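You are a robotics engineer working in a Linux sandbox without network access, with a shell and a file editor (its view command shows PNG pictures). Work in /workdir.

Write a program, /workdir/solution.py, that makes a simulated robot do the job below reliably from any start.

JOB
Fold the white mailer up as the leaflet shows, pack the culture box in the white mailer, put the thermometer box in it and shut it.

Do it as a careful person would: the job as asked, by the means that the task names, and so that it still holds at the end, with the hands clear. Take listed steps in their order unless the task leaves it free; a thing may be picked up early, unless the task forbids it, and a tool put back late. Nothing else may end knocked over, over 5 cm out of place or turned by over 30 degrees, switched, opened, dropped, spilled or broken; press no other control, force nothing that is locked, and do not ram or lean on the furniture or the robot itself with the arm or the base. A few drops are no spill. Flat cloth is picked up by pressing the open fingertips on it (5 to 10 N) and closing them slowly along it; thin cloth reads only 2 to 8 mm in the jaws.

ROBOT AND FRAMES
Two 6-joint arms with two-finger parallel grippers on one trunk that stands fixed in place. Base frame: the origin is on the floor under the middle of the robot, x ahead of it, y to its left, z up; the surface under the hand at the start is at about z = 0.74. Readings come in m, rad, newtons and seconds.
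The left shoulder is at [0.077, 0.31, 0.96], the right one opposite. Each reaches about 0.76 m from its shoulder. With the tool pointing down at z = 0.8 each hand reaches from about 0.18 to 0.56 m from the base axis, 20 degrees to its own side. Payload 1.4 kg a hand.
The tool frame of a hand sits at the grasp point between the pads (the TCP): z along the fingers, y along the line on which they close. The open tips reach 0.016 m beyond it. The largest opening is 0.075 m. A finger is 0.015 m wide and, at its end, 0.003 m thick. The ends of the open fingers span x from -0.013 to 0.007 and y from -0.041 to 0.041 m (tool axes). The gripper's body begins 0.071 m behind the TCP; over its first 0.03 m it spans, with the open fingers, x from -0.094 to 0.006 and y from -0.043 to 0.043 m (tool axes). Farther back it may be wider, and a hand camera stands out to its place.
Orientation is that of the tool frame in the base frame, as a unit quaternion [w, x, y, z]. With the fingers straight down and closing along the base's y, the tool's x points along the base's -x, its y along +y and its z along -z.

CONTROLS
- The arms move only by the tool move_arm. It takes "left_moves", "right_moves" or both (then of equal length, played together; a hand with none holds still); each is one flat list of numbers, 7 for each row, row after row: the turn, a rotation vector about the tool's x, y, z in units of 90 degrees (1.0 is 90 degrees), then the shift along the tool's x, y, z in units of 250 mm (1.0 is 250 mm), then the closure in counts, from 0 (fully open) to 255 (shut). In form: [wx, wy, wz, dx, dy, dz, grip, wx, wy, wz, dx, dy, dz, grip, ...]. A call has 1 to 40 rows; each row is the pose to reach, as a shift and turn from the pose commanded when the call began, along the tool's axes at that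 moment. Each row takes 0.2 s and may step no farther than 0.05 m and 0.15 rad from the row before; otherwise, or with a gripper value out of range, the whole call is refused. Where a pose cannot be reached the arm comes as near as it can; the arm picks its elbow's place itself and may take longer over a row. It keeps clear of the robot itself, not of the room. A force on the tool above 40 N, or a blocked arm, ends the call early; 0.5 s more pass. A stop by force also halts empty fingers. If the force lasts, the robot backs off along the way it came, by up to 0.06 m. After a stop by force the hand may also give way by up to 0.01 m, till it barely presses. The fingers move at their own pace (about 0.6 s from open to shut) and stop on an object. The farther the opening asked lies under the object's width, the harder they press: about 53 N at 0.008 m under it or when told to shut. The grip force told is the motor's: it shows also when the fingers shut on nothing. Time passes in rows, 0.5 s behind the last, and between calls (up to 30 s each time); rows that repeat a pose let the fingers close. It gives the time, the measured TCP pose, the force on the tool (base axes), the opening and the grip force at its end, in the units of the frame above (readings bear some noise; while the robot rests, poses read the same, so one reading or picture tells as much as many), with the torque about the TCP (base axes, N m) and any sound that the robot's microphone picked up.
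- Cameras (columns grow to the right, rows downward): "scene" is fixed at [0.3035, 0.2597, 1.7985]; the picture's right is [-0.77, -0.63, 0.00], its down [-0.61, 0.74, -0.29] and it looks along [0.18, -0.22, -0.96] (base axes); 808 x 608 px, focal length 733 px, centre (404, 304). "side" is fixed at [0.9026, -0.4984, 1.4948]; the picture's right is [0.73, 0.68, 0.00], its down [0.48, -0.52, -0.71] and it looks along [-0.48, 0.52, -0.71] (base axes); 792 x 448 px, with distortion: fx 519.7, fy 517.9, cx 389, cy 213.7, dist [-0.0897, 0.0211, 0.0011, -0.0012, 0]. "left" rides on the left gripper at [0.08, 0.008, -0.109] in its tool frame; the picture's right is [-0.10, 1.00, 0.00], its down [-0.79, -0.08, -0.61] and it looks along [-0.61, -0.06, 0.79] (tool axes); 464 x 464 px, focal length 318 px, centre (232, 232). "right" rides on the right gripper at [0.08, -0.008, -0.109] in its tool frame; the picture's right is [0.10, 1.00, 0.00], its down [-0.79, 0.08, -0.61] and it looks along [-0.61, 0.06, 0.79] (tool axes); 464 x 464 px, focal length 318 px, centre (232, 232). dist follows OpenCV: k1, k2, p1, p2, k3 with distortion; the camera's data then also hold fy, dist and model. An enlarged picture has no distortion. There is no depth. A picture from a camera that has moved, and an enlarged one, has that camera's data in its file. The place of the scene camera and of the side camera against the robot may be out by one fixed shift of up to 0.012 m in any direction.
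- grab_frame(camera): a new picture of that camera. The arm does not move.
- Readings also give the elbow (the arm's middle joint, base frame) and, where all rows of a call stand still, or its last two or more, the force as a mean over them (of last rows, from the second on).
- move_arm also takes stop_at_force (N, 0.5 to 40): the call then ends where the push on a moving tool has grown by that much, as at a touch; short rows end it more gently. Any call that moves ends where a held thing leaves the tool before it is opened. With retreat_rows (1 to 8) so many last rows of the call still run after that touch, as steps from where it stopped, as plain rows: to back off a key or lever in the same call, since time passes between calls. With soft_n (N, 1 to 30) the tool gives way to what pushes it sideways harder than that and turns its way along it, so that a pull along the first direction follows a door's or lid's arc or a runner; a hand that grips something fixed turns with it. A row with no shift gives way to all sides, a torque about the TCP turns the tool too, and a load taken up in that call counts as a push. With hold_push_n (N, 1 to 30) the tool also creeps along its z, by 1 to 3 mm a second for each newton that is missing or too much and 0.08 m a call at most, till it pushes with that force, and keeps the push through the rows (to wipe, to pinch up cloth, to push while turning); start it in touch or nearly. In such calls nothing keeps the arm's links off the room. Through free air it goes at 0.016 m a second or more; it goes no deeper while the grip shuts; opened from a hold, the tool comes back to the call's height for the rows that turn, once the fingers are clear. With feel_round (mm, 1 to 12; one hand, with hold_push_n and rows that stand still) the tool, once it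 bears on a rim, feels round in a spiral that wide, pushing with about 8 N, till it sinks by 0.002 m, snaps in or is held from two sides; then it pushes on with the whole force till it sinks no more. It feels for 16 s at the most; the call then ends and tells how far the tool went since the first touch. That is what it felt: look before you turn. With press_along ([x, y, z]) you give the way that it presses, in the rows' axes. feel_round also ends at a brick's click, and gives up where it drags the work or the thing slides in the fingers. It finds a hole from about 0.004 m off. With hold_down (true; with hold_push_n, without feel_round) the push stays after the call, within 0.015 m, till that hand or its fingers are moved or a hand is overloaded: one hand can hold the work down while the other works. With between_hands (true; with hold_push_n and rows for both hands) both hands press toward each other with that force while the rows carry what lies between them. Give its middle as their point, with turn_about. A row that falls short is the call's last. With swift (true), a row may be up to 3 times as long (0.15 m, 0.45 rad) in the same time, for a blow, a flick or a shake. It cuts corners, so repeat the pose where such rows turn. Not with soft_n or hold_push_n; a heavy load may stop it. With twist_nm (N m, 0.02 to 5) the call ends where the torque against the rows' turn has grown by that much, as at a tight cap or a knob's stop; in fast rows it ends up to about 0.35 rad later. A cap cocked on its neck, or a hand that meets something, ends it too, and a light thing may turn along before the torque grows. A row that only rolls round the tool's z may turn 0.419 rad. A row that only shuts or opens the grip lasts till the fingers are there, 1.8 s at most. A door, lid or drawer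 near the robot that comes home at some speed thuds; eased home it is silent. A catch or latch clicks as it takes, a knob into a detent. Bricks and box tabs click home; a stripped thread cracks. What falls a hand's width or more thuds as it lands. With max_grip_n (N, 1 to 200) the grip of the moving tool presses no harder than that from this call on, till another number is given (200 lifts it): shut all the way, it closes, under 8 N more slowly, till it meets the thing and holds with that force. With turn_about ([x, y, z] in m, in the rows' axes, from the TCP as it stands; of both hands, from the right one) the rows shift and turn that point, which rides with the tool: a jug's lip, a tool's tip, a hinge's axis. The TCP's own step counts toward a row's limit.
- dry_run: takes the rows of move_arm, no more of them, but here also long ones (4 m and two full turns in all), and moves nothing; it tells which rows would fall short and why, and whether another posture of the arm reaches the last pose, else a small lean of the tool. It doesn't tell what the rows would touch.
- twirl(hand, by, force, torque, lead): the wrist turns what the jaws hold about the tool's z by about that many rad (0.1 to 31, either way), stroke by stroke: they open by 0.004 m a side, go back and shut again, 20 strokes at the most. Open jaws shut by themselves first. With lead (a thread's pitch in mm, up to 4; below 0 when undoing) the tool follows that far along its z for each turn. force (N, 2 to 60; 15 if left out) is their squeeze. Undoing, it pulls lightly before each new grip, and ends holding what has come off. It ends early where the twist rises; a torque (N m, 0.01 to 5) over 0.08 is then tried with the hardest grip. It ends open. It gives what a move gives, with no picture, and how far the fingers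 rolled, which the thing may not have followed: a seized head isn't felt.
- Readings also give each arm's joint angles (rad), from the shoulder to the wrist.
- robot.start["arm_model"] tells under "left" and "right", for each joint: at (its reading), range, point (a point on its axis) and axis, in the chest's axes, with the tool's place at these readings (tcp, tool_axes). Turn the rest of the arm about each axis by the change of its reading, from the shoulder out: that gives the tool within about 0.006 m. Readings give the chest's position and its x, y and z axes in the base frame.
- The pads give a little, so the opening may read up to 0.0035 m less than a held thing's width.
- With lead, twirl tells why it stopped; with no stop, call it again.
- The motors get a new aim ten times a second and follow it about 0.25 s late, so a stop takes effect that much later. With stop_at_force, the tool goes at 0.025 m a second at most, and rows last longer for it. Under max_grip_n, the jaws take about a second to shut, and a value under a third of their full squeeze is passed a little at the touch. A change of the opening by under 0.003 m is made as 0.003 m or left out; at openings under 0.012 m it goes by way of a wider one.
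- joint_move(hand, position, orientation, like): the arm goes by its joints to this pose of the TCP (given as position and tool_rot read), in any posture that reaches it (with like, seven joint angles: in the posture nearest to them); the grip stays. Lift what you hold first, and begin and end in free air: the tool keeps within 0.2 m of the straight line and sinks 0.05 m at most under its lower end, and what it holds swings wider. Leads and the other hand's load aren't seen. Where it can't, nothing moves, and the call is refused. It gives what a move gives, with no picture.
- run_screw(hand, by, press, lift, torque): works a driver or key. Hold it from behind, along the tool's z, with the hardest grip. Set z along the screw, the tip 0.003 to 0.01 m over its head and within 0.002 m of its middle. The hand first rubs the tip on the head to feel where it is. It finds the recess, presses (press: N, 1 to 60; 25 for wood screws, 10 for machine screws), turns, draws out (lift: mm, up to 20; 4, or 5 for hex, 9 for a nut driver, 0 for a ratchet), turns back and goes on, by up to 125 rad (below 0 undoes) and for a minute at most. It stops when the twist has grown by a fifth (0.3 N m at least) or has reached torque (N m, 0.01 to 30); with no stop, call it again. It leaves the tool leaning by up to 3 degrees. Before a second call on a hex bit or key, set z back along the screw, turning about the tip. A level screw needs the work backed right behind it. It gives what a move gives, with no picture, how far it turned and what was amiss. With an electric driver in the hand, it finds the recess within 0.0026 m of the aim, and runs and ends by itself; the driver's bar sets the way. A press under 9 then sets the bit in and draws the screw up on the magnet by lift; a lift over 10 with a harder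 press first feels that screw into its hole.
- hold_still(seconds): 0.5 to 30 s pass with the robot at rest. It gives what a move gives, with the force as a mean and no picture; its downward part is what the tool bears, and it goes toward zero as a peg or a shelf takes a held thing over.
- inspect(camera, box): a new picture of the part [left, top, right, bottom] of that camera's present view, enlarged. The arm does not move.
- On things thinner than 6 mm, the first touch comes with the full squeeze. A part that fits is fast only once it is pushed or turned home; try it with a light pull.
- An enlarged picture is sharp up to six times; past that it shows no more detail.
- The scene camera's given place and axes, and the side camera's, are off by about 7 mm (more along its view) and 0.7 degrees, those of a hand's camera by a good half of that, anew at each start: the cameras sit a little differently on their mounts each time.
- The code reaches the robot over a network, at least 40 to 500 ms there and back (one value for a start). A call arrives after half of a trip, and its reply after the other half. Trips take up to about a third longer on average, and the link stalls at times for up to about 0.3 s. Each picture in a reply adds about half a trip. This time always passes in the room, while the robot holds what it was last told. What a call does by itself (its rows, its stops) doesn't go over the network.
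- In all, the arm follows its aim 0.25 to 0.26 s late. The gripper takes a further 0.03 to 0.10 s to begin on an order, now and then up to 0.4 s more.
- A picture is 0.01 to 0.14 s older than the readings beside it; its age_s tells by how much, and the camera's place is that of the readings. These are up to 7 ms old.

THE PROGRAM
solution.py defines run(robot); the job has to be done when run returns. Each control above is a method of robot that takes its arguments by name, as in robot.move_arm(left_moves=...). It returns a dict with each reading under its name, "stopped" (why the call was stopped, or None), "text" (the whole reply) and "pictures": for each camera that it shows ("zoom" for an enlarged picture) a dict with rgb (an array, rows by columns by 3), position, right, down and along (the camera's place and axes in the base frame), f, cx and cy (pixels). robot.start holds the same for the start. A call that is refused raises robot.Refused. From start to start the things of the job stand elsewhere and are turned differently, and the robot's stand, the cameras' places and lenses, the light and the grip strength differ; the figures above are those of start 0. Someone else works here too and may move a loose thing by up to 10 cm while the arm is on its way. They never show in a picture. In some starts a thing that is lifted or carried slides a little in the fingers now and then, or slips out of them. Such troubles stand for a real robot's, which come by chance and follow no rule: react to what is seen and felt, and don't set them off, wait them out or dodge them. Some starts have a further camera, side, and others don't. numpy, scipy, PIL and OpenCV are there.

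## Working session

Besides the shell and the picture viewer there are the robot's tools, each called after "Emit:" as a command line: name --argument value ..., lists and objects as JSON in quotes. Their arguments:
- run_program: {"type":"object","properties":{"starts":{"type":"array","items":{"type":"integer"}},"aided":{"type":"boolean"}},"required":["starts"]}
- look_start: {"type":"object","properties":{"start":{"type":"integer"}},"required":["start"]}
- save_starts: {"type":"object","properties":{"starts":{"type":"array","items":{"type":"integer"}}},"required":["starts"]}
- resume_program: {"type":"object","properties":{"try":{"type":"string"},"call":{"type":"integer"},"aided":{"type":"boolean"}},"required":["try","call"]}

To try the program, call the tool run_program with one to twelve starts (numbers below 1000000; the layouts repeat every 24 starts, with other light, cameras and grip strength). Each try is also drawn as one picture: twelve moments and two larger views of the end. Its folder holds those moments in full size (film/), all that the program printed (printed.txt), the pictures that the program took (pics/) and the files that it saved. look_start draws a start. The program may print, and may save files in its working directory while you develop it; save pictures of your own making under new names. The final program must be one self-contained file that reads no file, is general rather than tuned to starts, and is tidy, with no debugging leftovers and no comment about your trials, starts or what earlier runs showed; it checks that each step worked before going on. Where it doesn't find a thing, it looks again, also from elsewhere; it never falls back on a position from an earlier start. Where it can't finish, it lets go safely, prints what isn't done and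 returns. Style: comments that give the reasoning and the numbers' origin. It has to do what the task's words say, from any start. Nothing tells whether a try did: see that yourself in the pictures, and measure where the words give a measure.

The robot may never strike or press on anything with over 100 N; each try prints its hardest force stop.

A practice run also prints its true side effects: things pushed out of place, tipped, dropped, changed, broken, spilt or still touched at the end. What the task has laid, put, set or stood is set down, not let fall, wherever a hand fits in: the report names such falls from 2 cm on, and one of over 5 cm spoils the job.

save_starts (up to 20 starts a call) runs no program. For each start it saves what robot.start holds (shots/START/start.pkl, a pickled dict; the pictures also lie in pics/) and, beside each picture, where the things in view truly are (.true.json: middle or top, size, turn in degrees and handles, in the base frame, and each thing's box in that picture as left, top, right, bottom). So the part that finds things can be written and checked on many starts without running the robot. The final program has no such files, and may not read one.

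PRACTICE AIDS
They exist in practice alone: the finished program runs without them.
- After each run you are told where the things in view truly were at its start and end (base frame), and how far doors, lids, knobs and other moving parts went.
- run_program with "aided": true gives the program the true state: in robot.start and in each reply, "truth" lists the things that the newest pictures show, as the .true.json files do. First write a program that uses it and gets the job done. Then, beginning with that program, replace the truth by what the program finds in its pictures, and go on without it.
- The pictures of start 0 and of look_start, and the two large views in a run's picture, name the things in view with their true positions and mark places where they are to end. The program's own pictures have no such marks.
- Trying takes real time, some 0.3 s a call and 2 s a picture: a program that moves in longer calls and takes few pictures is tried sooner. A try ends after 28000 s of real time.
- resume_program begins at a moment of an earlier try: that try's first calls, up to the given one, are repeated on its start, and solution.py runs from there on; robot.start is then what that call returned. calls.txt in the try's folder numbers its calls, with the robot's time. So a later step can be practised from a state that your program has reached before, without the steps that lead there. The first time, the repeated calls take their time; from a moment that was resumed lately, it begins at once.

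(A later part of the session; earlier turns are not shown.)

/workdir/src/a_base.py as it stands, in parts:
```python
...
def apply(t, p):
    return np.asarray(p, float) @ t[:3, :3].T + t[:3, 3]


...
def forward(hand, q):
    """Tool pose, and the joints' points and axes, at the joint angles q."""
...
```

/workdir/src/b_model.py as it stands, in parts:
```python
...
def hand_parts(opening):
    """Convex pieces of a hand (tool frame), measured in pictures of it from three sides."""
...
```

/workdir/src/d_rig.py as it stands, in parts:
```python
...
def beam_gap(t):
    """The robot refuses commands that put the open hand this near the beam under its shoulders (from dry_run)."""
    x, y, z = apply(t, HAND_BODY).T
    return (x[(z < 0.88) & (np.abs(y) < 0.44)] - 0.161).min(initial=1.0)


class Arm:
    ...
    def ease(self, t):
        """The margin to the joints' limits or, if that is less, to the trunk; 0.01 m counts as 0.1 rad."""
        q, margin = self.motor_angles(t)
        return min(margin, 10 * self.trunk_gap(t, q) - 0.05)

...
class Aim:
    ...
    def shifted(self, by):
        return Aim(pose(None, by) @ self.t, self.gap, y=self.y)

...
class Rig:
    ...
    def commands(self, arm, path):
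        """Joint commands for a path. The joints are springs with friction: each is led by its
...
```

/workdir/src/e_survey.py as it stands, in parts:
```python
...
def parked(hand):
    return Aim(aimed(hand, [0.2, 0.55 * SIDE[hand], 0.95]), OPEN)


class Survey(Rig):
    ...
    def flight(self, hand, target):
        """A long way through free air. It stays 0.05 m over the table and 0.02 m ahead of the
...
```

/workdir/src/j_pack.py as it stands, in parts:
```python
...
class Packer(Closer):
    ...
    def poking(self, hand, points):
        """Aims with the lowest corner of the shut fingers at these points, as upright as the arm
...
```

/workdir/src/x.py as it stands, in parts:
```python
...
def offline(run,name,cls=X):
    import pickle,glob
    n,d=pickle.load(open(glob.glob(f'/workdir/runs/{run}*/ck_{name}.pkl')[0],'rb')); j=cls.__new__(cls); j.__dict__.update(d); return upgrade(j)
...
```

View /workdir/v/a.png

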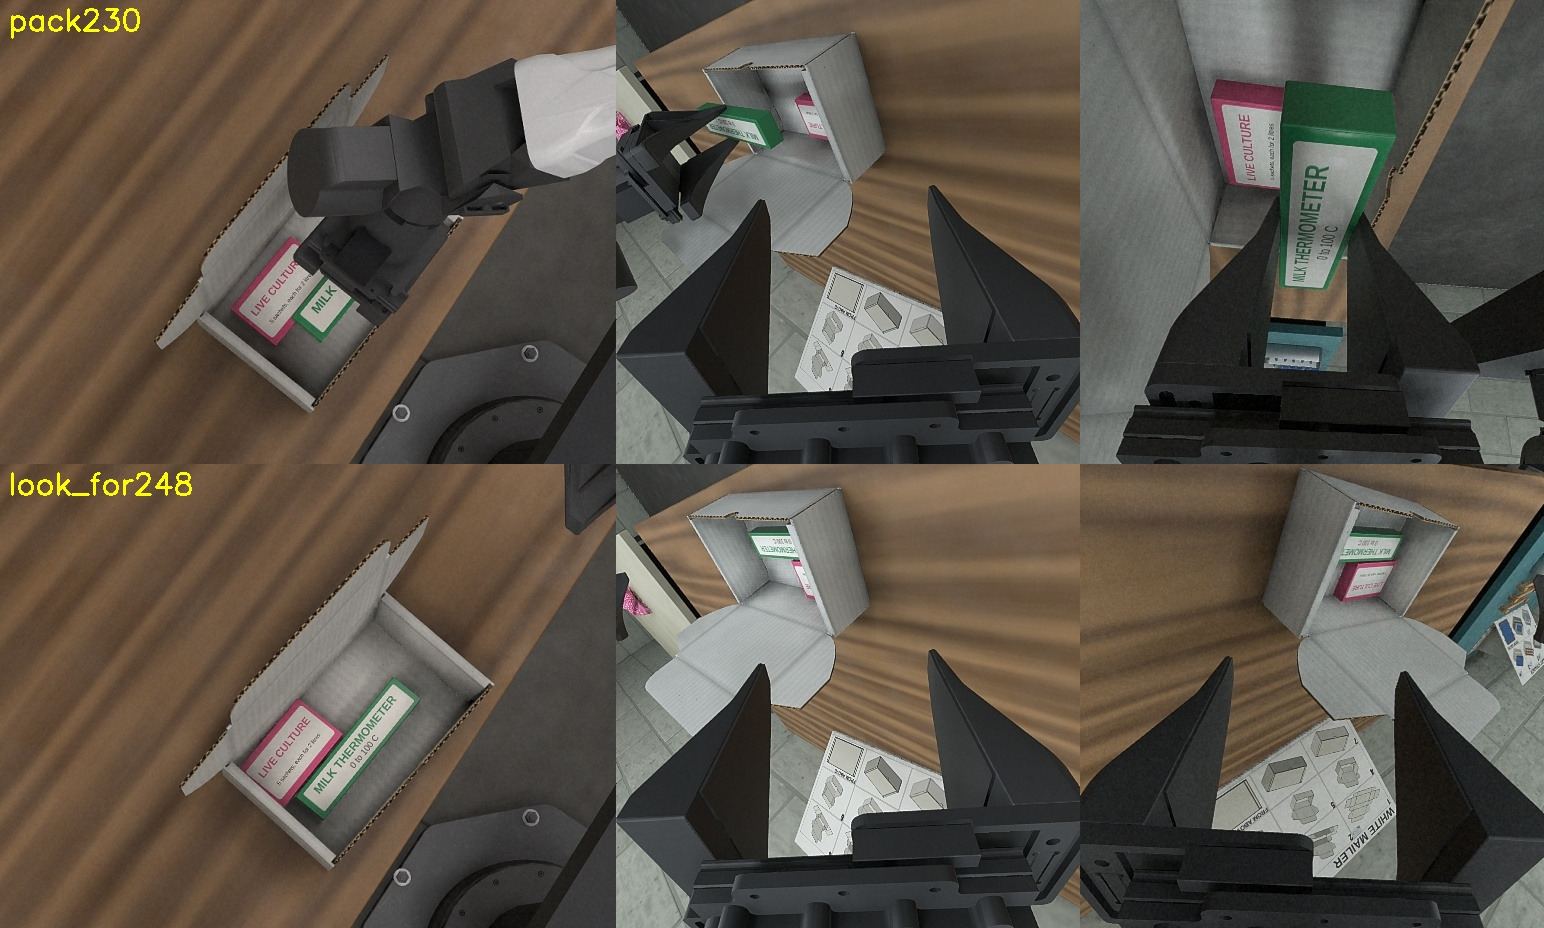

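```bash
cd /workdir && cat src/i_plan.py src/k_push.py; head -20 runs/096_start247/printed.txt | cut -c1-150; head -18 runs/096_start251/printed.txt | cut -c1-150; awk '$1>=160 && $1<=170' runs/096_start247/trace.txt | cut -c1-150;  awk '$1>=145 && $1<=155' runs/096_start251/trace.txt | cut -c1-150
```

```text
from h_lid import *

# ------------------------------------------------ pushing the blank into place
# The flat blank cannot be gripped, and a finger pressed on it slips; so it is pushed by its edges.
# It slides slowly, so a push f at r from its centroid moves it along f and turns it by r x f / RHO^2.
# Poses on the table are complex numbers here: a place and a heading of length 1.
CENTROID, RHO = 0.07j, 0.17
TRAVELS = np.array([3, 6, 10, 15, 22, 32, 45, 62, 82, 105, 130, 160, 195]) / 1000
# A fingertip is about 5 mm in radius, and is set down this far off the edge.
TIP_RADIUS, RUN_UP = 0.005, 0.012
SHOULDERS = {hand: 0.06 + 0.3j * SIDE[hand] for hand in HANDS}


def flat(pts):
    return pts[..., 0] + 1j * pts[..., 1]


def on_table(z):
    return np.stack([np.real(z), np.imag(z), np.full(np.shape(z), TABLE)], -1)


def make_pushes():
    """All pushes, in the frame of the blank before them: where the fingertip is set down and, for
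    each of TRAVELS, the blank's place and heading, and the tip's place and way."""
    # Straight pieces of the outline with room for a finger: (x, y in mm, outward normal in degrees).
    edges = [(28, -124.7, -90), (75, -124.7, -90), (118, -121.5, -87), (157.9, -92, 0), (190, -58, -87), (220, -56.6, -87),
             (238, -32.4, 0), (234.9, 0, 0), (238, 32.4, 0), (220, 56.6, 87), (190, 58, 87), (157.9, 92, 0),
             (139, 166.5, -32), (146.5, 199, 0), (125, 226.8, 70), (87.6, 266, 0), (45, 302, 90)]
    edges += [(-x, y, 180 - a) for x, y, a in edges]
    # Friction on the edge holds up to 26 degrees off its normal; half of that is left for errors.
    x, y, a, slant = np.array([(*edge, slant) for edge in edges for slant in (-13, 0, 13)]).T[..., None]
    normal = np.exp(1j * np.radians(a))
    touch, force = (x + 1j * y) / 1000, -normal * np.exp(1j * np.radians(slant))
    spin = (np.conj(touch - CENTROID) * force).imag / RHO ** 2 + 1e-6
    way = force + 1j * spin * (touch - CENTROID)
    heading = np.exp(1j * spin * TRAVELS / np.abs(way))
    place = (CENTROID + 1j * force / spin) * (1 - heading)
    tip = touch + TIP_RADIUS * normal
    return tip + RUN_UP * normal, place, heading, place + heading * tip, heading * way / np.abs(way)


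PUSH_START, PUSH_PLACE, PUSH_HEADING, PUSH_TIP, PUSH_WAY = make_pushes()
SPARSE_RIM = flat(blank_outline(0.045)[0])
SPARSE_RIM = SPARSE_RIM[(np.abs(SPARSE_RIM.real) > 0.135) | (np.abs(SPARSE_RIM.imag - 0.06) > 0.16)]


def in_place(place, heading, goal, slack=1.0):
    """Whether the mailer lies where the folds have room: within 11 mm along x, 22 mm across and 5 degrees."""
    off = place - goal
    return np.max(np.abs([off.real / 0.011, off.imag / 0.022, np.angle(1j * heading) / 0.087]), 0) < slack


def plan_pushes(table, room, place, heading, goal, width=120):
    """Beam search for the fewest pushes that bring the blank to goal with its lid straight ahead.
    room is the map of distances to obstacles. Each push is (hand, number, travel's number, place, heading)."""
    def clearance(places, headings):
        rim = places[..., None] + headings[..., None] * SPARSE_RIM
        # The robot's stand begins behind x = 0.08.
        return np.minimum(table.read(room, on_table(rim)), rim.real - 0.08).min(-1)

    wanted = min(0.025, *clearance(np.array([place, goal]), np.array([heading, -1j]))) - 0.003
    places, headings, plans, nearest = np.array([place]), np.array([heading]), [[]], (np.inf, [])
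    for _ in range(7):
        p, h = places[:, None, None], headings[:, None, None]
        tips, ways = p + h * np.concatenate([PUSH_START, PUSH_TIP], 1), h * np.concatenate([PUSH_WAY[:, :1], PUSH_WAY], 1)
        pts = on_table(tips)
        free = (table.read(table.inset, pts) > 0.015) & (table.read(room, pts) > 0.04) & (tips.real > 0.21)
        radii = []
        for shoulder in SHOULDERS.values():
            # Far out the fingers have to slant outwards; pushed that way, their tip would dig in.
            r = np.abs(tips - shoulder)
            outwards = (ways * np.conj(tips - shoulder)).real / r
            radii.append(np.maximum.accumulate(np.where((r > 0.19) & (r < np.where(outwards > 0.3, 0.47, 0.57)), r, np.inf), 2))
        free = np.logical_and.accumulate(free & np.isfinite(np.min(radii, 0)), 2)[..., 1:]
        after, turned = p + h * PUSH_PLACE, h * PUSH_HEADING
        free[free] = (clearance(after[free], turned[free]) > wanted) & (
            table.read(table.inset, on_table(after[free] + turned[free] * CENTROID)) > 0.07)
        found = np.argwhere(np.logical_and.accumulate(free, 2))
        if not len(found):
            break
        after, turned = after[tuple(found.T)], turned[tuple(found.T)]
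        off, angle = after - goal + CENTROID * (turned + 1j), np.angle(1j * turned)
        distance = np.hypot(np.abs(off), 1.3 * RHO * angle)
        # Of poses that are much alike only the best goes on, so that detours get their turn.
        grain = 2.0 ** np.round(np.log2(0.004 + distance / 8))
        cells = np.round(np.c_[off.real, off.imag, RHO * angle] / grain[:, None]) @ [1, 1e3, 1e6] + grain
        order = np.argsort(distance)
        order = order[np.sort(np.unique(cells[order], return_index=True)[1])[:width]]
        plans = [plans[i] + [(HANDS[int(radii[1][i, k, j + 1] < radii[0][i, k, j + 1])], k, j, places[i], headings[i])]
                 for i, k, j in found[order]]
        places, headings = after[order], turned[order]
        done = np.flatnonzero(in_place(places, headings, goal, 0.45))
        if len(done):
            return plans[done[0]]
        nearest = min(nearest, (distance.min() + 0.003 * len(plans[0]), plans[0]), key=lambda c: c[0])
    return nearest[1]
from j_pack import *


# With the floor's middle here, the front folds clear the trunk and the far ones are within reach.
BEST_X = 0.385


def squared(x):
    """The mailer's pose straight before the robot."""
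    return pose(turn(EZ, -np.pi / 2), on_table(x))


class Arranger(Packer):
    """Lays the work out: the blank square before the robot with its lid away from it, the boxes beside it."""

    def __init__(self, robot):
        super().__init__(robot)
        self.table = self.goal = None

    def map_table(self):
        views = [(self.scene_picture(), self.white["scene"])]
        for hand, name in zip(HANDS, SIZES):
            views.append((self.overview(hand), self.white[hand]))
            if not self.spot(name, views[-1][0], hand):
                self.find_box(name, hand)
            self.park(*HANDS)
        self.table = Table(views, panel_corners(self.base, {}) + [corners_of(*box) for box in self.boxes.items()])
        # While the lid lies flat, the leaflet may keep the blank short of its best place.
        self.goal = max([0.345] + [x for x in BEST_X - np.arange(0, 0.04, 0.005)
                                   if self.table.read(self.table.room, on_table(x - 1j * SPARSE_RIM)).min() > 0.017])

    def laid_out(self, slack=1.0):
        return in_place(flat(self.base[:3, 3]), flat(self.base[:3, 0]), self.goal, slack)

    def pushes(self, boxes):
        """Pushes that keep clear of the leaflet and of these boxes."""
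        room = self.table.distances(1 - self.table.drawn([corners_of(name, self.boxes[name]) for name in boxes]))
        return plan_pushes(self.table, np.minimum(room, self.table.room), flat(self.base[:3, 3]), flat(self.base[:3, 0]), self.goal)

    def swept(self):
        """Points that the blank's rim passes on the shortest way to its place."""
        pts = [self.goal - 1j * SPARSE_RIM]
        for _, k, j, place, heading in [] if self.laid_out() else self.pushes([]):
            pts.append((place + heading * (PUSH_PLACE[k, :j + 1, None] + PUSH_HEADING[k, :j + 1, None] * SPARSE_RIM)).ravel())
        return np.concatenate(pts)

    def suits(self, name, t, swept, spare):
        """Whether a box at t would be out of the way, and could be packed from there, with spare (m) left over."""
        hand = self.hand_for(name)
        rim = flat(apply(t, box_corners(np.linspace(-0.5, 0.5, 5), (-0.5, 0.5), (0,)) * SIZES[name]))
        end = self.beside(name, SIDE_OF[hand], 0, squared(BEST_X))
        # While they fold, the hands come down to the boxes' height 0.28 m to the side, and 0.36 m at the side flaps.
        clear = not len(swept) or (np.abs(rim[:, None] - swept).min() > 0.04 + spare and np.all(
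            np.abs(rim.imag) - spare > np.where(np.abs(rim.real - BEST_X) < 0.065 + spare, 0.37, 0.295)))
        return (clear and self.table.read(self.table.inset, on_table(rim)).min() > 0.014 + spare
                and self.best_grip(name, hand, t, end, PACKING_GRIPS[name])[0] > 0.07 + 6 * spare)

    def better_place(self, name, swept):
        """The nearest place that suits a box; None if it lies at one, or if there is none."""
        hand, box = self.hand_for(name), self.boxes[name]
        if self.suits(name, box, swept, 0):
            return None
        # The camera is to face the robot there, more or less.
        spots = [pose(turn(EZ, np.pi + SIDE[hand] * yaw), [x, y * SIDE[hand], box[2, 3]])
                 for x in np.arange(0.26, 0.53, 0.02) for y in np.arange(0.34, 0.52, 0.02) for yaw in (-0.5, 0, 0.5, 1)]
        spots.sort(key=lambda t: apart(t, box)[0] - 0.5 * abs(t[1, 3]))
        return next((t for spare in (0.013, 0.005) for t in spots if self.suits(name, t, swept, spare)), None)

    def push_blank(self):
        """Plan the pushes anew and make the first of them."""
        plan = self.pushes(self.boxes)
        need(plan, "there is no room to push the blank")
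        hand, k, j, place, heading = plan[0]
        arm = self.arms[hand]
        aims = self.poking(hand, on_table(place + heading * np.r_[PUSH_START[k], PUSH_TIP[k, :j + 1]]))
        self.follow(0, **{hand: self.flight(hand, aims[0].shifted(0.05 * EZ))})
        self.arrive(hand, aims[0].shifted(0.008 * EZ), step=0.016)
        # The edge is 3 mm high, so the tip slides on the table, with 3 N; its drag is made up for as it shows.
        self.go(hand, aims[0], aims[0].pushing(-3 * EZ), step=0.003)
        path, drag = through(aims[0], aims[1:], 0.01), 2.5
        steps = [(b, unit(b.tip() - a.tip())) for a, b in zip([aims[0]] + path, path)]

        def slide(part):
            self.follow(**{hand: [aim.pushing(drag * way - 3 * EZ) for aim, way in part]})
            return np.clip(drag + 0.5 * arm.shortfall() @ part[-1][1], 0, 5)

        for i in range(0, len(steps), 6):
            drag = slide(steps[i:i + 6])
        for _ in range(2):
            if arm.miss() @ steps[-1][1] > 0.004:
                drag = slide(steps[-1:])
        self.resume(hand)
        self.go(hand, arm.goal.shifted(0.05 * EZ - 0.008 * steps[-1][1]), step=0.02, rest=0)
        self.park(hand)
        self.expected = (place + heading * PUSH_PLACE[k, j], heading * PUSH_HEADING[k, j], len(plan), hand, k, TRAVELS[j])

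    def drag_mailer(self):
        """Once the front wall is up, it is the handle by which the mailer is brought back to its place."""
        side = 1 if self.base[1, 3] < 0 else -1
        self.hold_front(side, 0)
        start, aims = self.base, []
        for s in np.linspace(0, 1, 9):
            self.base = blend(start, squared(self.goal), s)
            aims.append(self.on_front(side))
        self.go(HAND_AT[side], *aims, step=0.008, rest=2)
        self.leave_front(side)
left 9 views 0.55
right 10 views 0.8
checkpoint survey call 49 t 103.6
  box 1 cultu left 296 1.00 at 0.295,0.469,177 M[-124.2  373.2]
  box 2 therm right 368 1.00 at 0.388,-0.297,9 M[-109.6 -398.3]
  box 3 cultu left 180 1.00 at 0.382,0.498,176 M[-34.5 392.6]
  box 4 cultu left 304 1.00 at 0.381,0.498,176 M[-35.  393.3]
  box 5 cultu left 304 1.00 at 0.320,0.498,152 M[-95.5 398.9]
  box 6 therm right 284 1.00 at 0.387,-0.298,9 M[-110.5 -399.2]
  box 7 therm right 368 1.00 at 0.381,-0.399,-0 M[-126.6 -499.7]
  push l k44 195/4 -> 0.377,-0.002,-20.1 err -15,7,0.9
  push l k98 130/4 -> 0.397,-0.010,-31.8 err -6,-5,9.5
  push r k9 195/3 -> 0.319,0.108,-63.9 err 3,-3,-4.5
  push l k89 62/2 -> 0.338,0.104,-74.2 err -4,-3,0.1
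  push l k86 160/1 -> 0.362,0.008,-95.9 err -23,15,-6.0
call 145 TEXT ["right hand out of reach, approached as far as the arm can: row 22 (row 22: the arm would meet the robot's body; short by 0.007 m and 0
While laying the blank out: right hand out of reach, approached as far as the arm can
call 155 TEXT ["right hand out of reach, approached as far as the arm can: row 22 (row 22: the arm would meet the robot's body; short by 0.011 m and 0
While laying the blank out: right hand out of reach, approached as far as the arm can
call 165 TEXT ["right hand out of reach, approached as far as the arm can: row 22 (row 22: the arm would meet the robot's body; short by 0.008 m and 0
left 9 views 0.66
right 10 views 0.62
checkpoint survey call 49 t 95.2
  box 1 cultu left 296 1.00 at 0.307,0.392,160 M[-267.3  372.9]
  box 2 therm right 332 1.00 at 0.502,-0.415,137 M[ 131.8 -356. ]
  box 3 cultu left 296 1.00 at 0.306,0.392,160 M[-268.2  372.6]
  box 4 cultu left 296 1.00 at 0.324,0.440,152 M[-263.2  423.2]
  push r k11 195/4 -> 0.380,0.004,-41.4 err 20,-1,4.5
  push r k30 105/3 -> 0.330,-0.000,-60.2 err 6,-2,-1.2
  push l k87 105/2 -> 0.351,-0.013,-72.9 err -11,15,3.8
call 110 TEXT ["left hand out of reach, approached as far as the arm can: row 20 (row 20: the arm would meet the robot's body; short by 0.004 m and 0.
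While laying the blank out: left hand out of reach, approached as far as the arm can
call 120 TEXT ["left hand out of reach, approached as far as the arm can: row 20 (row 20: the arm would meet the robot's body; short by 0.004 m and 0.
While laying the blank out: left hand out of reach, approached as far as the arm can
call 130 TEXT ["left hand out of reach, approached as far as the arm can: row 20 (row 20: the arm would meet the robot's body; short by 0.005 m and 0.
While laying the blank out: left hand out of reach, approached as far as the arm can
call 140 TEXT ["left hand out of reach, approached as far as the arm can: row 20 (row 20: the arm would meet the robot's body; short by 0.006 m and 0.
While laying the blank out: left hand out of reach, approached as far as the arm can
160 withdraw19 r[127,-116,54] m[-0,-1,-1] p[0,0,0] F[0,0,1] w20/0 | 
161 withdraw21 r[127,-116,54] m[-0,-1,-1] p[0,0,0] F[1,0,1] w20/0 | 
162 park60 r[571,-104,211] m[-1,-0,1] p[0,0,0] F[0,0,-1] w75/0 | 
166 push_blank76 r[127,-116,54] m[0,0,0] p[0,0,0] F[0,-1,1] w0/45 | 
167 withdraw19 l[-524,-217,212] m[-1,-0,1] p[0,0,0] F[-0,1,-1] w74/0 | 
168 withdraw21 l[-524,-217,212] m[-1,-0,1] p[0,0,0] F[0,-0,-1] w74/0 | 
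169 park60 l[-524,-217,212] m[-2,0,2] p[0,0,0] F[-1,-1,-1] w74/0 | 
170 withdraw19 r[126,-116,54] m[-1,-0,-0] p[0,0,0] F[0,1,-0] w20/0 | 
145 withdraw19 r[469,-303,208] m[1,-0,-0] p[0,0,0] F[2,0,2] w75/0 | 
146 withdraw21 r[469,-303,208] m[1,-0,-0] p[0,0,0] F[2,0,1] w75/0 | 
147 park60 r[469,-303,208] m[0,-1,-2] p[0,0,0] F[3,1,1] w75/0 | 
151 push_blank76 l[-219,-56,57] m[0,0,0] p[0,0,0] F[0,0,-0] w0/45 | 
152 withdraw19 l[-218,-56,58] m[1,0,1] p[0,0,0] F[2,1,0] w20/0 | 
153 withdraw21 l[-218,-56,58] m[1,0,1] p[0,0,0] F[1,1,-1] w20/0 | 
154 park60 l[-582,21,210] m[1,0,0] p[0,0,0] F[2,-2,-1] w75/0 | 
155 withdraw19 r[469,-303,208] m[0,0,0] p[0,0,0] F[3,0,1] w75/0 | 
```

```bash
cd /workdir && sed -n 60,133p src/b_model.py; grep -n "def flight" -A16 src/e_survey.py; grep -n "def aimed" -A10 src/*.py; cat src/clear.py | sed -n 1,85p | cut -c1-220
```

```text
    poses = {"floor": base}
    for name in CREASES:
        parent, point, axis, _ = PANELS[name]
        a = angles.get(name, 0.0)
        poses[name] = poses[parent] @ about(point, axis, a) if a else poses[parent]
    return poses


def panel_corners(base, angles):
    return [apply(t, np.pad(PANELS[name][3], ((0, 0), (0, 1)))) for name, t in panel_poses(base, angles).items()]


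def inside(outline, pts):
    """Which of the points (..., 2) lie inside a polygon."""
    x, y = pts[..., 0], pts[..., 1]
    result = np.zeros(x.shape, bool)
    for (x0, y0), (x1, y1) in zip(outline, np.roll(outline, -1, 0)):
        if y0 != y1:
            result ^= ((y0 > y) != (y1 > y)) & (x < x0 + (y - y0) * (x1 - x0) / (y1 - y0))
    return result


def along_outline(outline, step):
    """Evenly spread points on a polygon, with the outward normals."""
    pts, normals = [], []
    for a, b in zip(outline, np.roll(outline, -1, 0)):
        length = np.linalg.norm(b - a)
        if length < 0.004:
            continue
        n = max(1, int(round(length / step)))
        pts += [a + (b - a) * (i + 0.5) / n for i in range(n)]
        normals += [np.array([b[1] - a[1], a[0] - b[0]]) / length] * n
    return np.array(pts), np.array(normals)


def blank_outline(step):
    """Points and outward normals on the rim of the flat blank's upper face, slots included."""
    found = [along_outline(p[3], step) for p in PANELS.values()] + [along_outline(s, step) for s in SLOTS]
    pts, normals = (np.concatenate(c) for c in zip(*found))
    free = np.ones(len(pts), bool)
    for p in PANELS.values():
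        free &= ~inside(p[3], pts + 0.0035 * normals)
    for s in SLOTS:
        free |= inside(s, pts + 0.0035 * normals)
    pts, normals = pts[free], normals[free]
    return np.c_[pts, np.full(len(pts), BOARD)], np.c_[normals, np.zeros(len(pts))]


# --------------------------------------------------------------- the hands
TIP_Z, OPEN = 0.016, 0.075


def box_corners(xs, ys, zs):
    return np.array([(x, y, z) for x in xs for y in ys for z in zs], float)


def hand_parts(opening):
    """Convex pieces of a hand (tool frame), measured in pictures of it from three sides."""
    h = 500 * opening
    parts = []
    for s in (1, -1):
        # A finger is a wedge: (x from, x to, z, thickness) in mm.
        cuts = [(-6, 6.5, 16, 3), (-26, 6.5, -7, 7.5), (-66, 7, -42, 18), (-97, 7, -64, 24), (-97, 7, -73, 24)]
        for pair in zip(cuts, cuts[1:]):
            parts.append(np.concatenate([box_corners((a, b), (s * h, s * (h + t)), (z,)) for a, b, z, t in pair]))
    parts.append(box_corners((-98, 8), (-max(49, h + 24), max(49, h + 24)), (-96, -71)))
    parts.append(box_corners((-92, -12), (-32, 32), (-150, -96)))
    parts.append(box_corners((-78, -10), (-38, 38), (-215, -150)))
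    parts.append(box_corners((-14, 80), (-14, 14), (-128, -114)))
    parts.append(box_corners((72, 108), (-22, 22), (-140, -104)))
    return [p / 1000 for p in parts]


HAND_BODY = np.concatenate(hand_parts(OPEN))
50:    def flight(self, hand, target):
51-        """A long way through free air. It stays 0.05 m over the table and 0.02 m ahead of the
52-        trunk, or as far off as its ends."""
53-        arm = self.arms[hand]
54-        floor = min(TABLE + 0.05, lowest(arm.goal.t), lowest(target.t))
55-        gap = min(0.02, arm.trunk_gap(arm.goal.t), arm.trunk_gap(target.t))
56-        return [aim.shifted([max(0.0, gap - arm.trunk_gap(aim.t)), 0, max(0.0, floor - lowest(aim.t))])
57-                for aim in self.swing(hand, target)]
58-
59-    def park(self, *hands):
60-        self.follow(**{hand: self.flight(hand, parked(hand)) for hand in hands})
61-
62-    def view_of_blank(self, hand, pitch, lean, roll, height):
63-        """The reachable pose of this posture whose picture would fix the camera best."""
64-        arm, best = self.arms[hand], (-np.inf, None)
65-        for x in np.arange(0.24, 0.5, 0.04):
66-            for y in np.arange(-0.15, 0.26, 0.05):
src/e_survey.py:4:def aimed(hand, point, pitch=0.0, lean=0.0, roll=0.0):
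src/e_survey.py-5-    """Tool pose with the fingertips at point: straight down and facing away from the
src/e_survey.py-6-    shoulder, then pitched outwards, leant sideways and rolled (degrees, mirrored for the right)."""
src/e_survey.py-7-    s = SIDE[hand]
src/e_survey.py-8-    yaw = np.arctan2(point[1] - 0.3 * s, point[0] - 0.06)
src/e_survey.py-9-    a, b, c = np.radians([pitch, lean, roll])
src/e_survey.py-10-    r = turn(EZ, yaw) @ turn(EY, -a) @ turn(EX, s * b) @ turn(EZ, s * c) @ R_DOWN
src/e_survey.py-11-    return pose(r, np.asarray(point, float) - TIP_Z * r[:, 2])
src/e_survey.py-12-
src/e_survey.py-13-
src/e_survey.py-14-def lowest(t, opening=0.075):
"""dev: clearances between hands, arms, mailer panels, table (metres)"""
from d_rig import *
from scipy.spatial import ConvexHull
import functools
def _edges(p,step):
    h=ConvexHull(p); pts=[p]
    es={tuple(sorted((a,b))) for s in h.simplices for a,b in ((s[0],s[1]),(s[1],s[2]),(s[0],s[2]))}
    for a,b in es:
        n=int(np.linalg.norm(p[a]-p[b])/step)
        if n: pts.append(p[a]+(p[b]-p[a])*(np.arange(1,n+1)/(n+1))[:,None])
    return np.concatenate(pts),np.unique(h.equations.round(6),axis=0)
@functools.lru_cache(None)
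def shape(mm):
    parts=hand_parts(mm/1000*1.044); out=[_edges(p,0.003 if i in(0,4) else 0.006 if i<8 else 0.012) for i,p in enumerate(parts)]
    pts=np.concatenate([o[0] for o in out]); idx=np.concatenate([[i]*len(o[0]) for i,o in enumerate(out)])
    n=max(len(o[1]) for o in out); pl=np.array([np.concatenate([o[1]]+[o[1][:1]]*(n-len(o[1]))) for o in out])
    return pts,idx,pl
PN=['f+tip','f+1','f+2','f+3','f-tip','f-1','f-2','f-3','rail','cyl','j5','stalk','cam']
def to_hand(pts,t,opening):
    pl=shape(round(opening*1000))[2]; q=apply(inv(t),pts)
    d=(q@pl.reshape(-1,4)[:,:3].T+pl.reshape(-1,4)[:,3]).reshape(len(q),*pl.shape[:2]).max(2)
    return d  # points x parts
from scipy.optimize import nnls
LB={'fore':(2,(.10,.325),(-.04,.04),(1.25,1.318)),'j4':(3,(.29,.365),(-.04,.04),(1.245,1.318)),'j5':(3,(.35,.413),(-.035,.035),(1.175,1.252)),'grip':(4,(.295,.355),(-.03,.03),(1.13,1.245))}
def pieces(arm,t,opening):
    h=arm.hand; q=arm.motor_angles(t)[0]+arm.errors[:6]; points,axes=LINES[h]; T=arm.foot(arm.errors); F=[]
    for i in range(5): T=T@about(points[i],axes[i],q[i]-Q_REF[i]); F.append(T@pose(None,[0,.3*SIDE[h],0]))
    d={n:apply(F[v[0]],box_corners(*v[1:])) for n,v in LB.items()}
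    d.update({n:apply(t,p) for n,p in zip(PN,hand_parts(opening*1.044)) if n!='j5'}); return d
def cdist(P,Q):
    M=(P[:,None]-Q[None]).reshape(-1,3); w,_=nnls(np.vstack([M.T,np.full(len(M),10.)]),[0,0,0,10.]); return np.linalg.norm(M.T@w)
def between(pa,pb,cap=0.06):
    na,nb=list(pa),list(pb); A,B=np.array([pa[n] for n in na]),np.array([pb[n] for n in nb])
    ca,cb=A.mean(1),B.mean(1); u=cb[None]-ca[:,None]; u/=np.linalg.norm(u,axis=2,keepdims=True)
    low=np.einsum('jpk,ijk->ijp',B,u).min(2)-np.einsum('ipk,ijk->ijp',A,u).max(2)
    best=(cap,'','')
    for k in np.argsort(low,None):
        i,j=divmod(k,len(nb))
        if low[i,j]-0.008>=best[0] or best[0]<=1e-5: break
        d=cdist(A[i],B[j])-(0.008 if na[i] in LB or nb[j] in LB else 0)
        best=min(best,(d,na[i],nb[j]))
    return best
def hands(a,ta,oa,b,tb,ob): return between(pieces(a,ta,oa),pieces(b,tb,ob))
def trunk(arm,t,opening):
    """clearance to the shoulder plate (x<0.135, z .82...90) and to the own upper arm"""
    P=pieces(arm,t,opening); P.pop('fore'); h=arm.hand
    q=arm.motor_angles(t)[0]; points,axes=LINES[h]; T=about(points[0],axes[0],q[0])@about(points[1],axes[1],q[1])@pose(None,[0,.3*SIDE[h],0])
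    return between(P,{'plate':box_corners((-.2,.135),(-.45,.45),(.77,.905)),'upper':apply(T,box_corners((.045,.115),(-.04,.04),(.92,1.2)))})
def _hull(o):
    return ConvexHull(o).equations
HULL={n:_hull(p[3]) for n,p in PANELS.items()}
RIMS={n:np.c_[along_outline(p[3],0.003)[0],np.full(len(along_outline(p[3],0.003)[0]),0.0015)] if n[0]!='top' else np.array([[np.sign(n[1])*.1696,y,.0015] for y in np.linspace(-.058,.058,30)]) for n,p in PANELS.items()}
def mailer(t,opening,base,angles,notips=False):
    """{panel:(distance,part)}"""
    pts,idx,_=shape(round(opening*1000)); w=apply(t,pts); out={}
    for n,P in panel_poses(base,angles).items():
        q=apply(inv(P),w); d2=(q[:,:2]@HULL[n][:,:2].T+HULL[n][:,2]).max(1); dz=np.abs(q[:,2]-0.0015)-0.0015
        d=np.where((d2>0)&(dz>0),np.hypot(d2,dz),np.maximum(d2,dz))
        flat=P[2,2]>.999 and P[2,3]<TABLE+.001
        if notips and flat: continue
        i=d.argmin(); out[n]=(d[i],PN[idx[i]])
        if notips and d[i]<.01:
            d=to_hand(apply(P,RIMS[n]),t,opening); i,k=np.unravel_index(d.argmin(),d.shape); out[n]=min(out[n],(d[i,k],PN[k]))
    if notips:
        d=w[:,2]-TABLE+np.where(pts[:,2]>-.005,.01,0); i=d.argmin(); out['table']=(d[i],PN[idx[i]])
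    return out
def nm(n): return n if isinstance(n,str) else n[0]+'+-'[n[1]<0]
def near(t,opening,base,angles,lim=0.006):
    return ' '.join(f"{nm(n)}:{d*1000:.0f}({p})" for n,(d,p) in mailer(t,opening,base,angles).items() if d<lim)

def _faces(n):
    o=PANELS[n][3]; g=np.stack(np.meshgrid(np.arange(o[:,0].min(),o[:,0].max(),.012),np.arange(o[:,1].min(),o[:,1].max(),.012)),-1).reshape(-1,2); g=g[inside(o,g)]
    return np.concatenate([RIMS[n][::2],np.c_[g,np.full(len(g),.0015)]])
FACES={n:_faces(n) for n in PANELS}
def links(arm,t,base,angles):
    """{panel:(distance,link)} for the arm's links"""
    h=arm.hand; q=arm.motor_angles(t)[0]+arm.errors[:6]; points,axes=LINES[h]; T=arm.foot(arm.errors); F=[]
    for i in range(5): T=T@about(points[i],axes[i],q[i]-Q_REF[i]); F.append(inv(T@pose(None,[0,.3*SIDE[h],0])))
    out={}
    for n,P in panel_poses(base,angles).items():
        if n not in('lid','tuck') and n[0] not in('wing','inner'): continue
        for l,v in LB.items():
            p=apply(F[v[0]]@P,FACES[n]); B=np.array(v[1:]); e=np.maximum(B[:,0]-p,p-B[:,1])
            d=(np.linalg.norm(np.maximum(e,0),axis=1)+np.minimum(e.max(1),0)).min(); out[n]=min(out.get(n,(9,)),(d,l))
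    return out
```

```bash
cd /workdir && cat > /tmp/m1.py <<'EOF'
import sys; sys.path.insert(0,'/workdir/src')
from x import *
np.set_printoptions(precision=3)
for run,hand,p in (('096_start247','right',(0.234,-0.106)),('096_start251','left',(0.233,0.18))):
    j=offline(run,'survey'); arm=j.arms[hand]; arm.goal=parked(hand)
    aims=j.poking(hand,np.array([[p[0]+d,p[1],TABLE] for d in (0,.02,.04)]))
    print(run,'foot',arm.errors[18:],'ease',[round(arm.ease(a.t),3) for a in aims],'tool x',aims[0].t[:3,0])
    path=j.flight(hand,aims[0].shifted(.05*EZ)); qs=j.commands(arm,path)
    for k,q in enumerate(qs):
        t=forward(hand,q)[0]; P=apply(t,HAND_BODY); i=P[:,0].argmin(); Ps=apply(t,np.concatenate(hand_parts(0))); 
        rail=apply(t,hand_parts(0)[8]); fin=apply(t,np.concatenate(hand_parts(OPEN)[:8]))
        if k>len(qs)-12: print(k+1,t[:3,3],q[:6],'gap',round(beam_gap(t),3),'min',P[i],'rail',rail[rail[:,0].argmin()],rail[:,2].min().round(3),'fin',fin[fin[:,0].argmin()])
EOF
python /tmp/m1.py; sed -n 14,50p src/e_survey.py
```

```text
096_start247 foot [-0.002 -0.015 -0.002 -0.004  0.002  0.001] ease [np.float64(0.016), np.float64(0.269), np.float64(0.47)] tool x [ 0.054 -0.999  0.   ]
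9 [ 0.343 -0.338  0.876] [-0.099  0.294  1.909  0.949  1.544 -0.333] gap 0.166 min [ 0.234 -0.345  0.981] rail [ 0.324 -0.294  0.948] 0.945 fin [ 0.322 -0.282  0.942]
10 [ 0.344 -0.31   0.868] [ 0.005  0.299  1.94   0.914  1.543 -0.37 ] gap 0.16 min [ 0.236 -0.332  0.972] rail [ 0.319 -0.269  0.94 ] 0.937 fin [ 0.315 -0.257  0.933]
11 [ 0.341 -0.282  0.859] [ 0.109  0.303  1.97   0.879  1.542 -0.407] gap 0.152 min [ 0.238 -0.319  0.964] rail [ 0.311 -0.245  0.932] 0.929 fin [ 0.306 -0.234  0.925]
12 [ 0.336 -0.254  0.851] [ 0.213  0.307  2.001  0.844  1.54  -0.444] gap 0.142 min [ 0.239 -0.306  0.955] rail [ 0.301 -0.222  0.923] 0.92 fin [ 0.294 -0.212  0.917]
13 [ 0.328 -0.228  0.843] [ 0.318  0.312  2.031  0.809  1.539 -0.481] gap 0.13 min [ 0.239 -0.293  0.947] rail [ 0.288 -0.201  0.915] 0.912 fin [ 0.28  -0.192  0.909]
14 [ 0.317 -0.203  0.835] [ 0.422  0.316  2.062  0.773  1.538 -0.518] gap 0.108 min [ 0.238 -0.28   0.939] rail [ 0.274 -0.182  0.907] 0.904 fin [ 0.265 -0.174  0.901]
15 [ 0.303 -0.179  0.827] [ 0.526  0.32   2.093  0.738  1.536 -0.556] gap 0.091 min [ 0.236 -0.266  0.931] rail [ 0.258 -0.165  0.9  ] 0.896 fin [ 0.248 -0.158  0.893]
16 [ 0.288 -0.157  0.819] [ 0.63   0.325  2.123  0.703  1.535 -0.593] gap 0.073 min [ 0.229 -0.145  0.892] rail [ 0.241 -0.149  0.892] 0.889 fin [ 0.229 -0.144  0.885]
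17 [ 0.27  -0.137  0.812] [ 0.734  0.329  2.154  0.668  1.534 -0.63 ] gap 0.049 min [ 0.21  -0.133  0.878] rail [ 0.223 -0.136  0.885] 0.881 fin [ 0.21  -0.133  0.878]
18 [ 0.25  -0.119  0.805] [ 0.839  0.333  2.184  0.633  1.532 -0.667] gap 0.03 min [ 0.191 -0.124  0.871] rail [ 0.203 -0.126  0.877] 0.874 fin [ 0.191 -0.124  0.871]
19 [ 0.229 -0.104  0.798] [ 0.943  0.338  2.215  0.597  1.531 -0.704] gap 0.002 min [ 0.163 -0.013  0.866] rail [ 0.176 -0.011  0.872] 0.867 fin [ 0.163 -0.013  0.866]
096_start251 foot [-0.001 -0.023  0.001  0.    -0.001 -0.   ] ease [np.float64(-0.024), np.float64(0.183), np.float64(0.39)] tool x [-0.178  0.984  0.   ]
7 [0.314 0.383 0.898] [-0.31   0.162  1.975  0.969  1.52  -0.237] gap 0.144 min [0.198 0.403 1.031] rail [0.298 0.435 0.991] 0.966 fin [0.299 0.447 0.968]
8 [0.317 0.357 0.888] [-0.205  0.159  2.022  0.926  1.518 -0.276] gap 0.147 min [0.201 0.349 1.023] rail [0.301 0.313 0.985] 0.956 fin [0.302 0.299 0.963]
9 [0.316 0.33  0.878] [-0.1    0.155  2.069  0.884  1.516 -0.316] gap 0.141 min [0.201 0.339 1.013] rail [0.294 0.289 0.975] 0.946 fin [0.294 0.276 0.953]
10 [0.313 0.305 0.868] [ 0.005  0.152  2.115  0.841  1.514 -0.355] gap 0.13 min [0.2   0.33  1.003] rail [0.285 0.267 0.965] 0.936 fin [0.282 0.254 0.943]
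11 [0.307 0.28  0.858] [ 0.11   0.148  2.162  0.799  1.511 -0.394] gap 0.118 min [0.198 0.321 0.993] rail [0.274 0.247 0.956] 0.927 fin [0.269 0.234 0.933]
12 [0.298 0.257 0.849] [ 0.214  0.145  2.209  0.756  1.509 -0.434] gap 0.105 min [0.196 0.314 0.983] rail [0.26  0.229 0.946] 0.917 fin [0.254 0.217 0.924]
13 [0.287 0.235 0.84 ] [ 0.319  0.141  2.255  0.714  1.507 -0.473] gap 0.089 min [0.194 0.306 0.974] rail [0.245 0.213 0.937] 0.908 fin [0.237 0.202 0.915]
14 [0.273 0.215 0.831] [ 0.424  0.138  2.302  0.671  1.505 -0.512] gap 0.063 min [0.192 0.299 0.965] rail [0.229 0.2   0.928] 0.899 fin [0.22  0.19  0.906]
15 [0.258 0.198 0.822] [ 0.529  0.134  2.348  0.629  1.503 -0.552] gap 0.045 min [0.189 0.29  0.92 ] rail [0.212 0.187 0.895] 0.89 fin [0.201 0.18  0.888]
16 [0.241 0.183 0.814] [ 0.634  0.131  2.395  0.586  1.501 -0.591] gap 0.021 min [0.182 0.175 0.887] rail [0.194 0.179 0.886] 0.882 fin [0.182 0.173 0.88 ]
17 [0.223 0.17  0.806] [ 0.739  0.127  2.441  0.544  1.499 -0.63 ] gap 0.002 min [0.163 0.171 0.879] rail [0.176 0.173 0.878] 0.874 fin [0.163 0.169 0.872]
def lowest(t, opening=0.075):
    return min(apply(t, p)[:, 2].min() for p in hand_parts(opening))


def parked(hand):
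    return Aim(aimed(hand, [0.2, 0.55 * SIDE[hand], 0.95]), OPEN)


class Survey(Rig):
    """Finds the blank and uses it as the target on which arms and cameras are calibrated."""

    # (pitch, lean, roll) in degrees and height of the tips: spread over the postures of the job
    VIEWS = [(0, 0, 0, 0.22), (-10, 20, 60, 0.12), (25, 35, 100, 0.08), (45, 0, 50, 0.07), (10, -35, 20, 0.07),
             (35, -30, -40, 0.08), (0, -10, -100, 0.07), (30, 25, -80, 0.08), (-10, 30, -20, 0.06), (15, 0, 10, 0.05)]

    def __init__(self, robot):
        super().__init__(robot)
        self.scene = Picture(robot.start["pictures"]["scene"])
        self.base = pose(None, [0.45, 0, TABLE])
        self.white = {}

    def scene_picture(self, pts=None, margin=15):
        """A picture of the scene camera, enlarged round these points."""
        if pts is None:
            pic = Picture(self.robot.grab_frame(camera="scene")["pictures"]["scene"])
        else:
            uv = self.scene.project(pts)
            h, w = self.scene.hidden.shape
            low = np.clip(uv.min(0) - margin, 0, [w - 40, h - 40])
            high = np.clip(uv.max(0) + margin, low + 40, [w, h])
            pic = Picture(self.robot.inspect(camera="scene", box=[int(v) for v in (*low, *high)])["pictures"]["zoom"])
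        pic.pose = self.scene.pose
        for hand in HANDS:
            pic.hide(self.body(hand), int(0.006 * pic.f))
        return pic

    def flight(self, hand, target):
```

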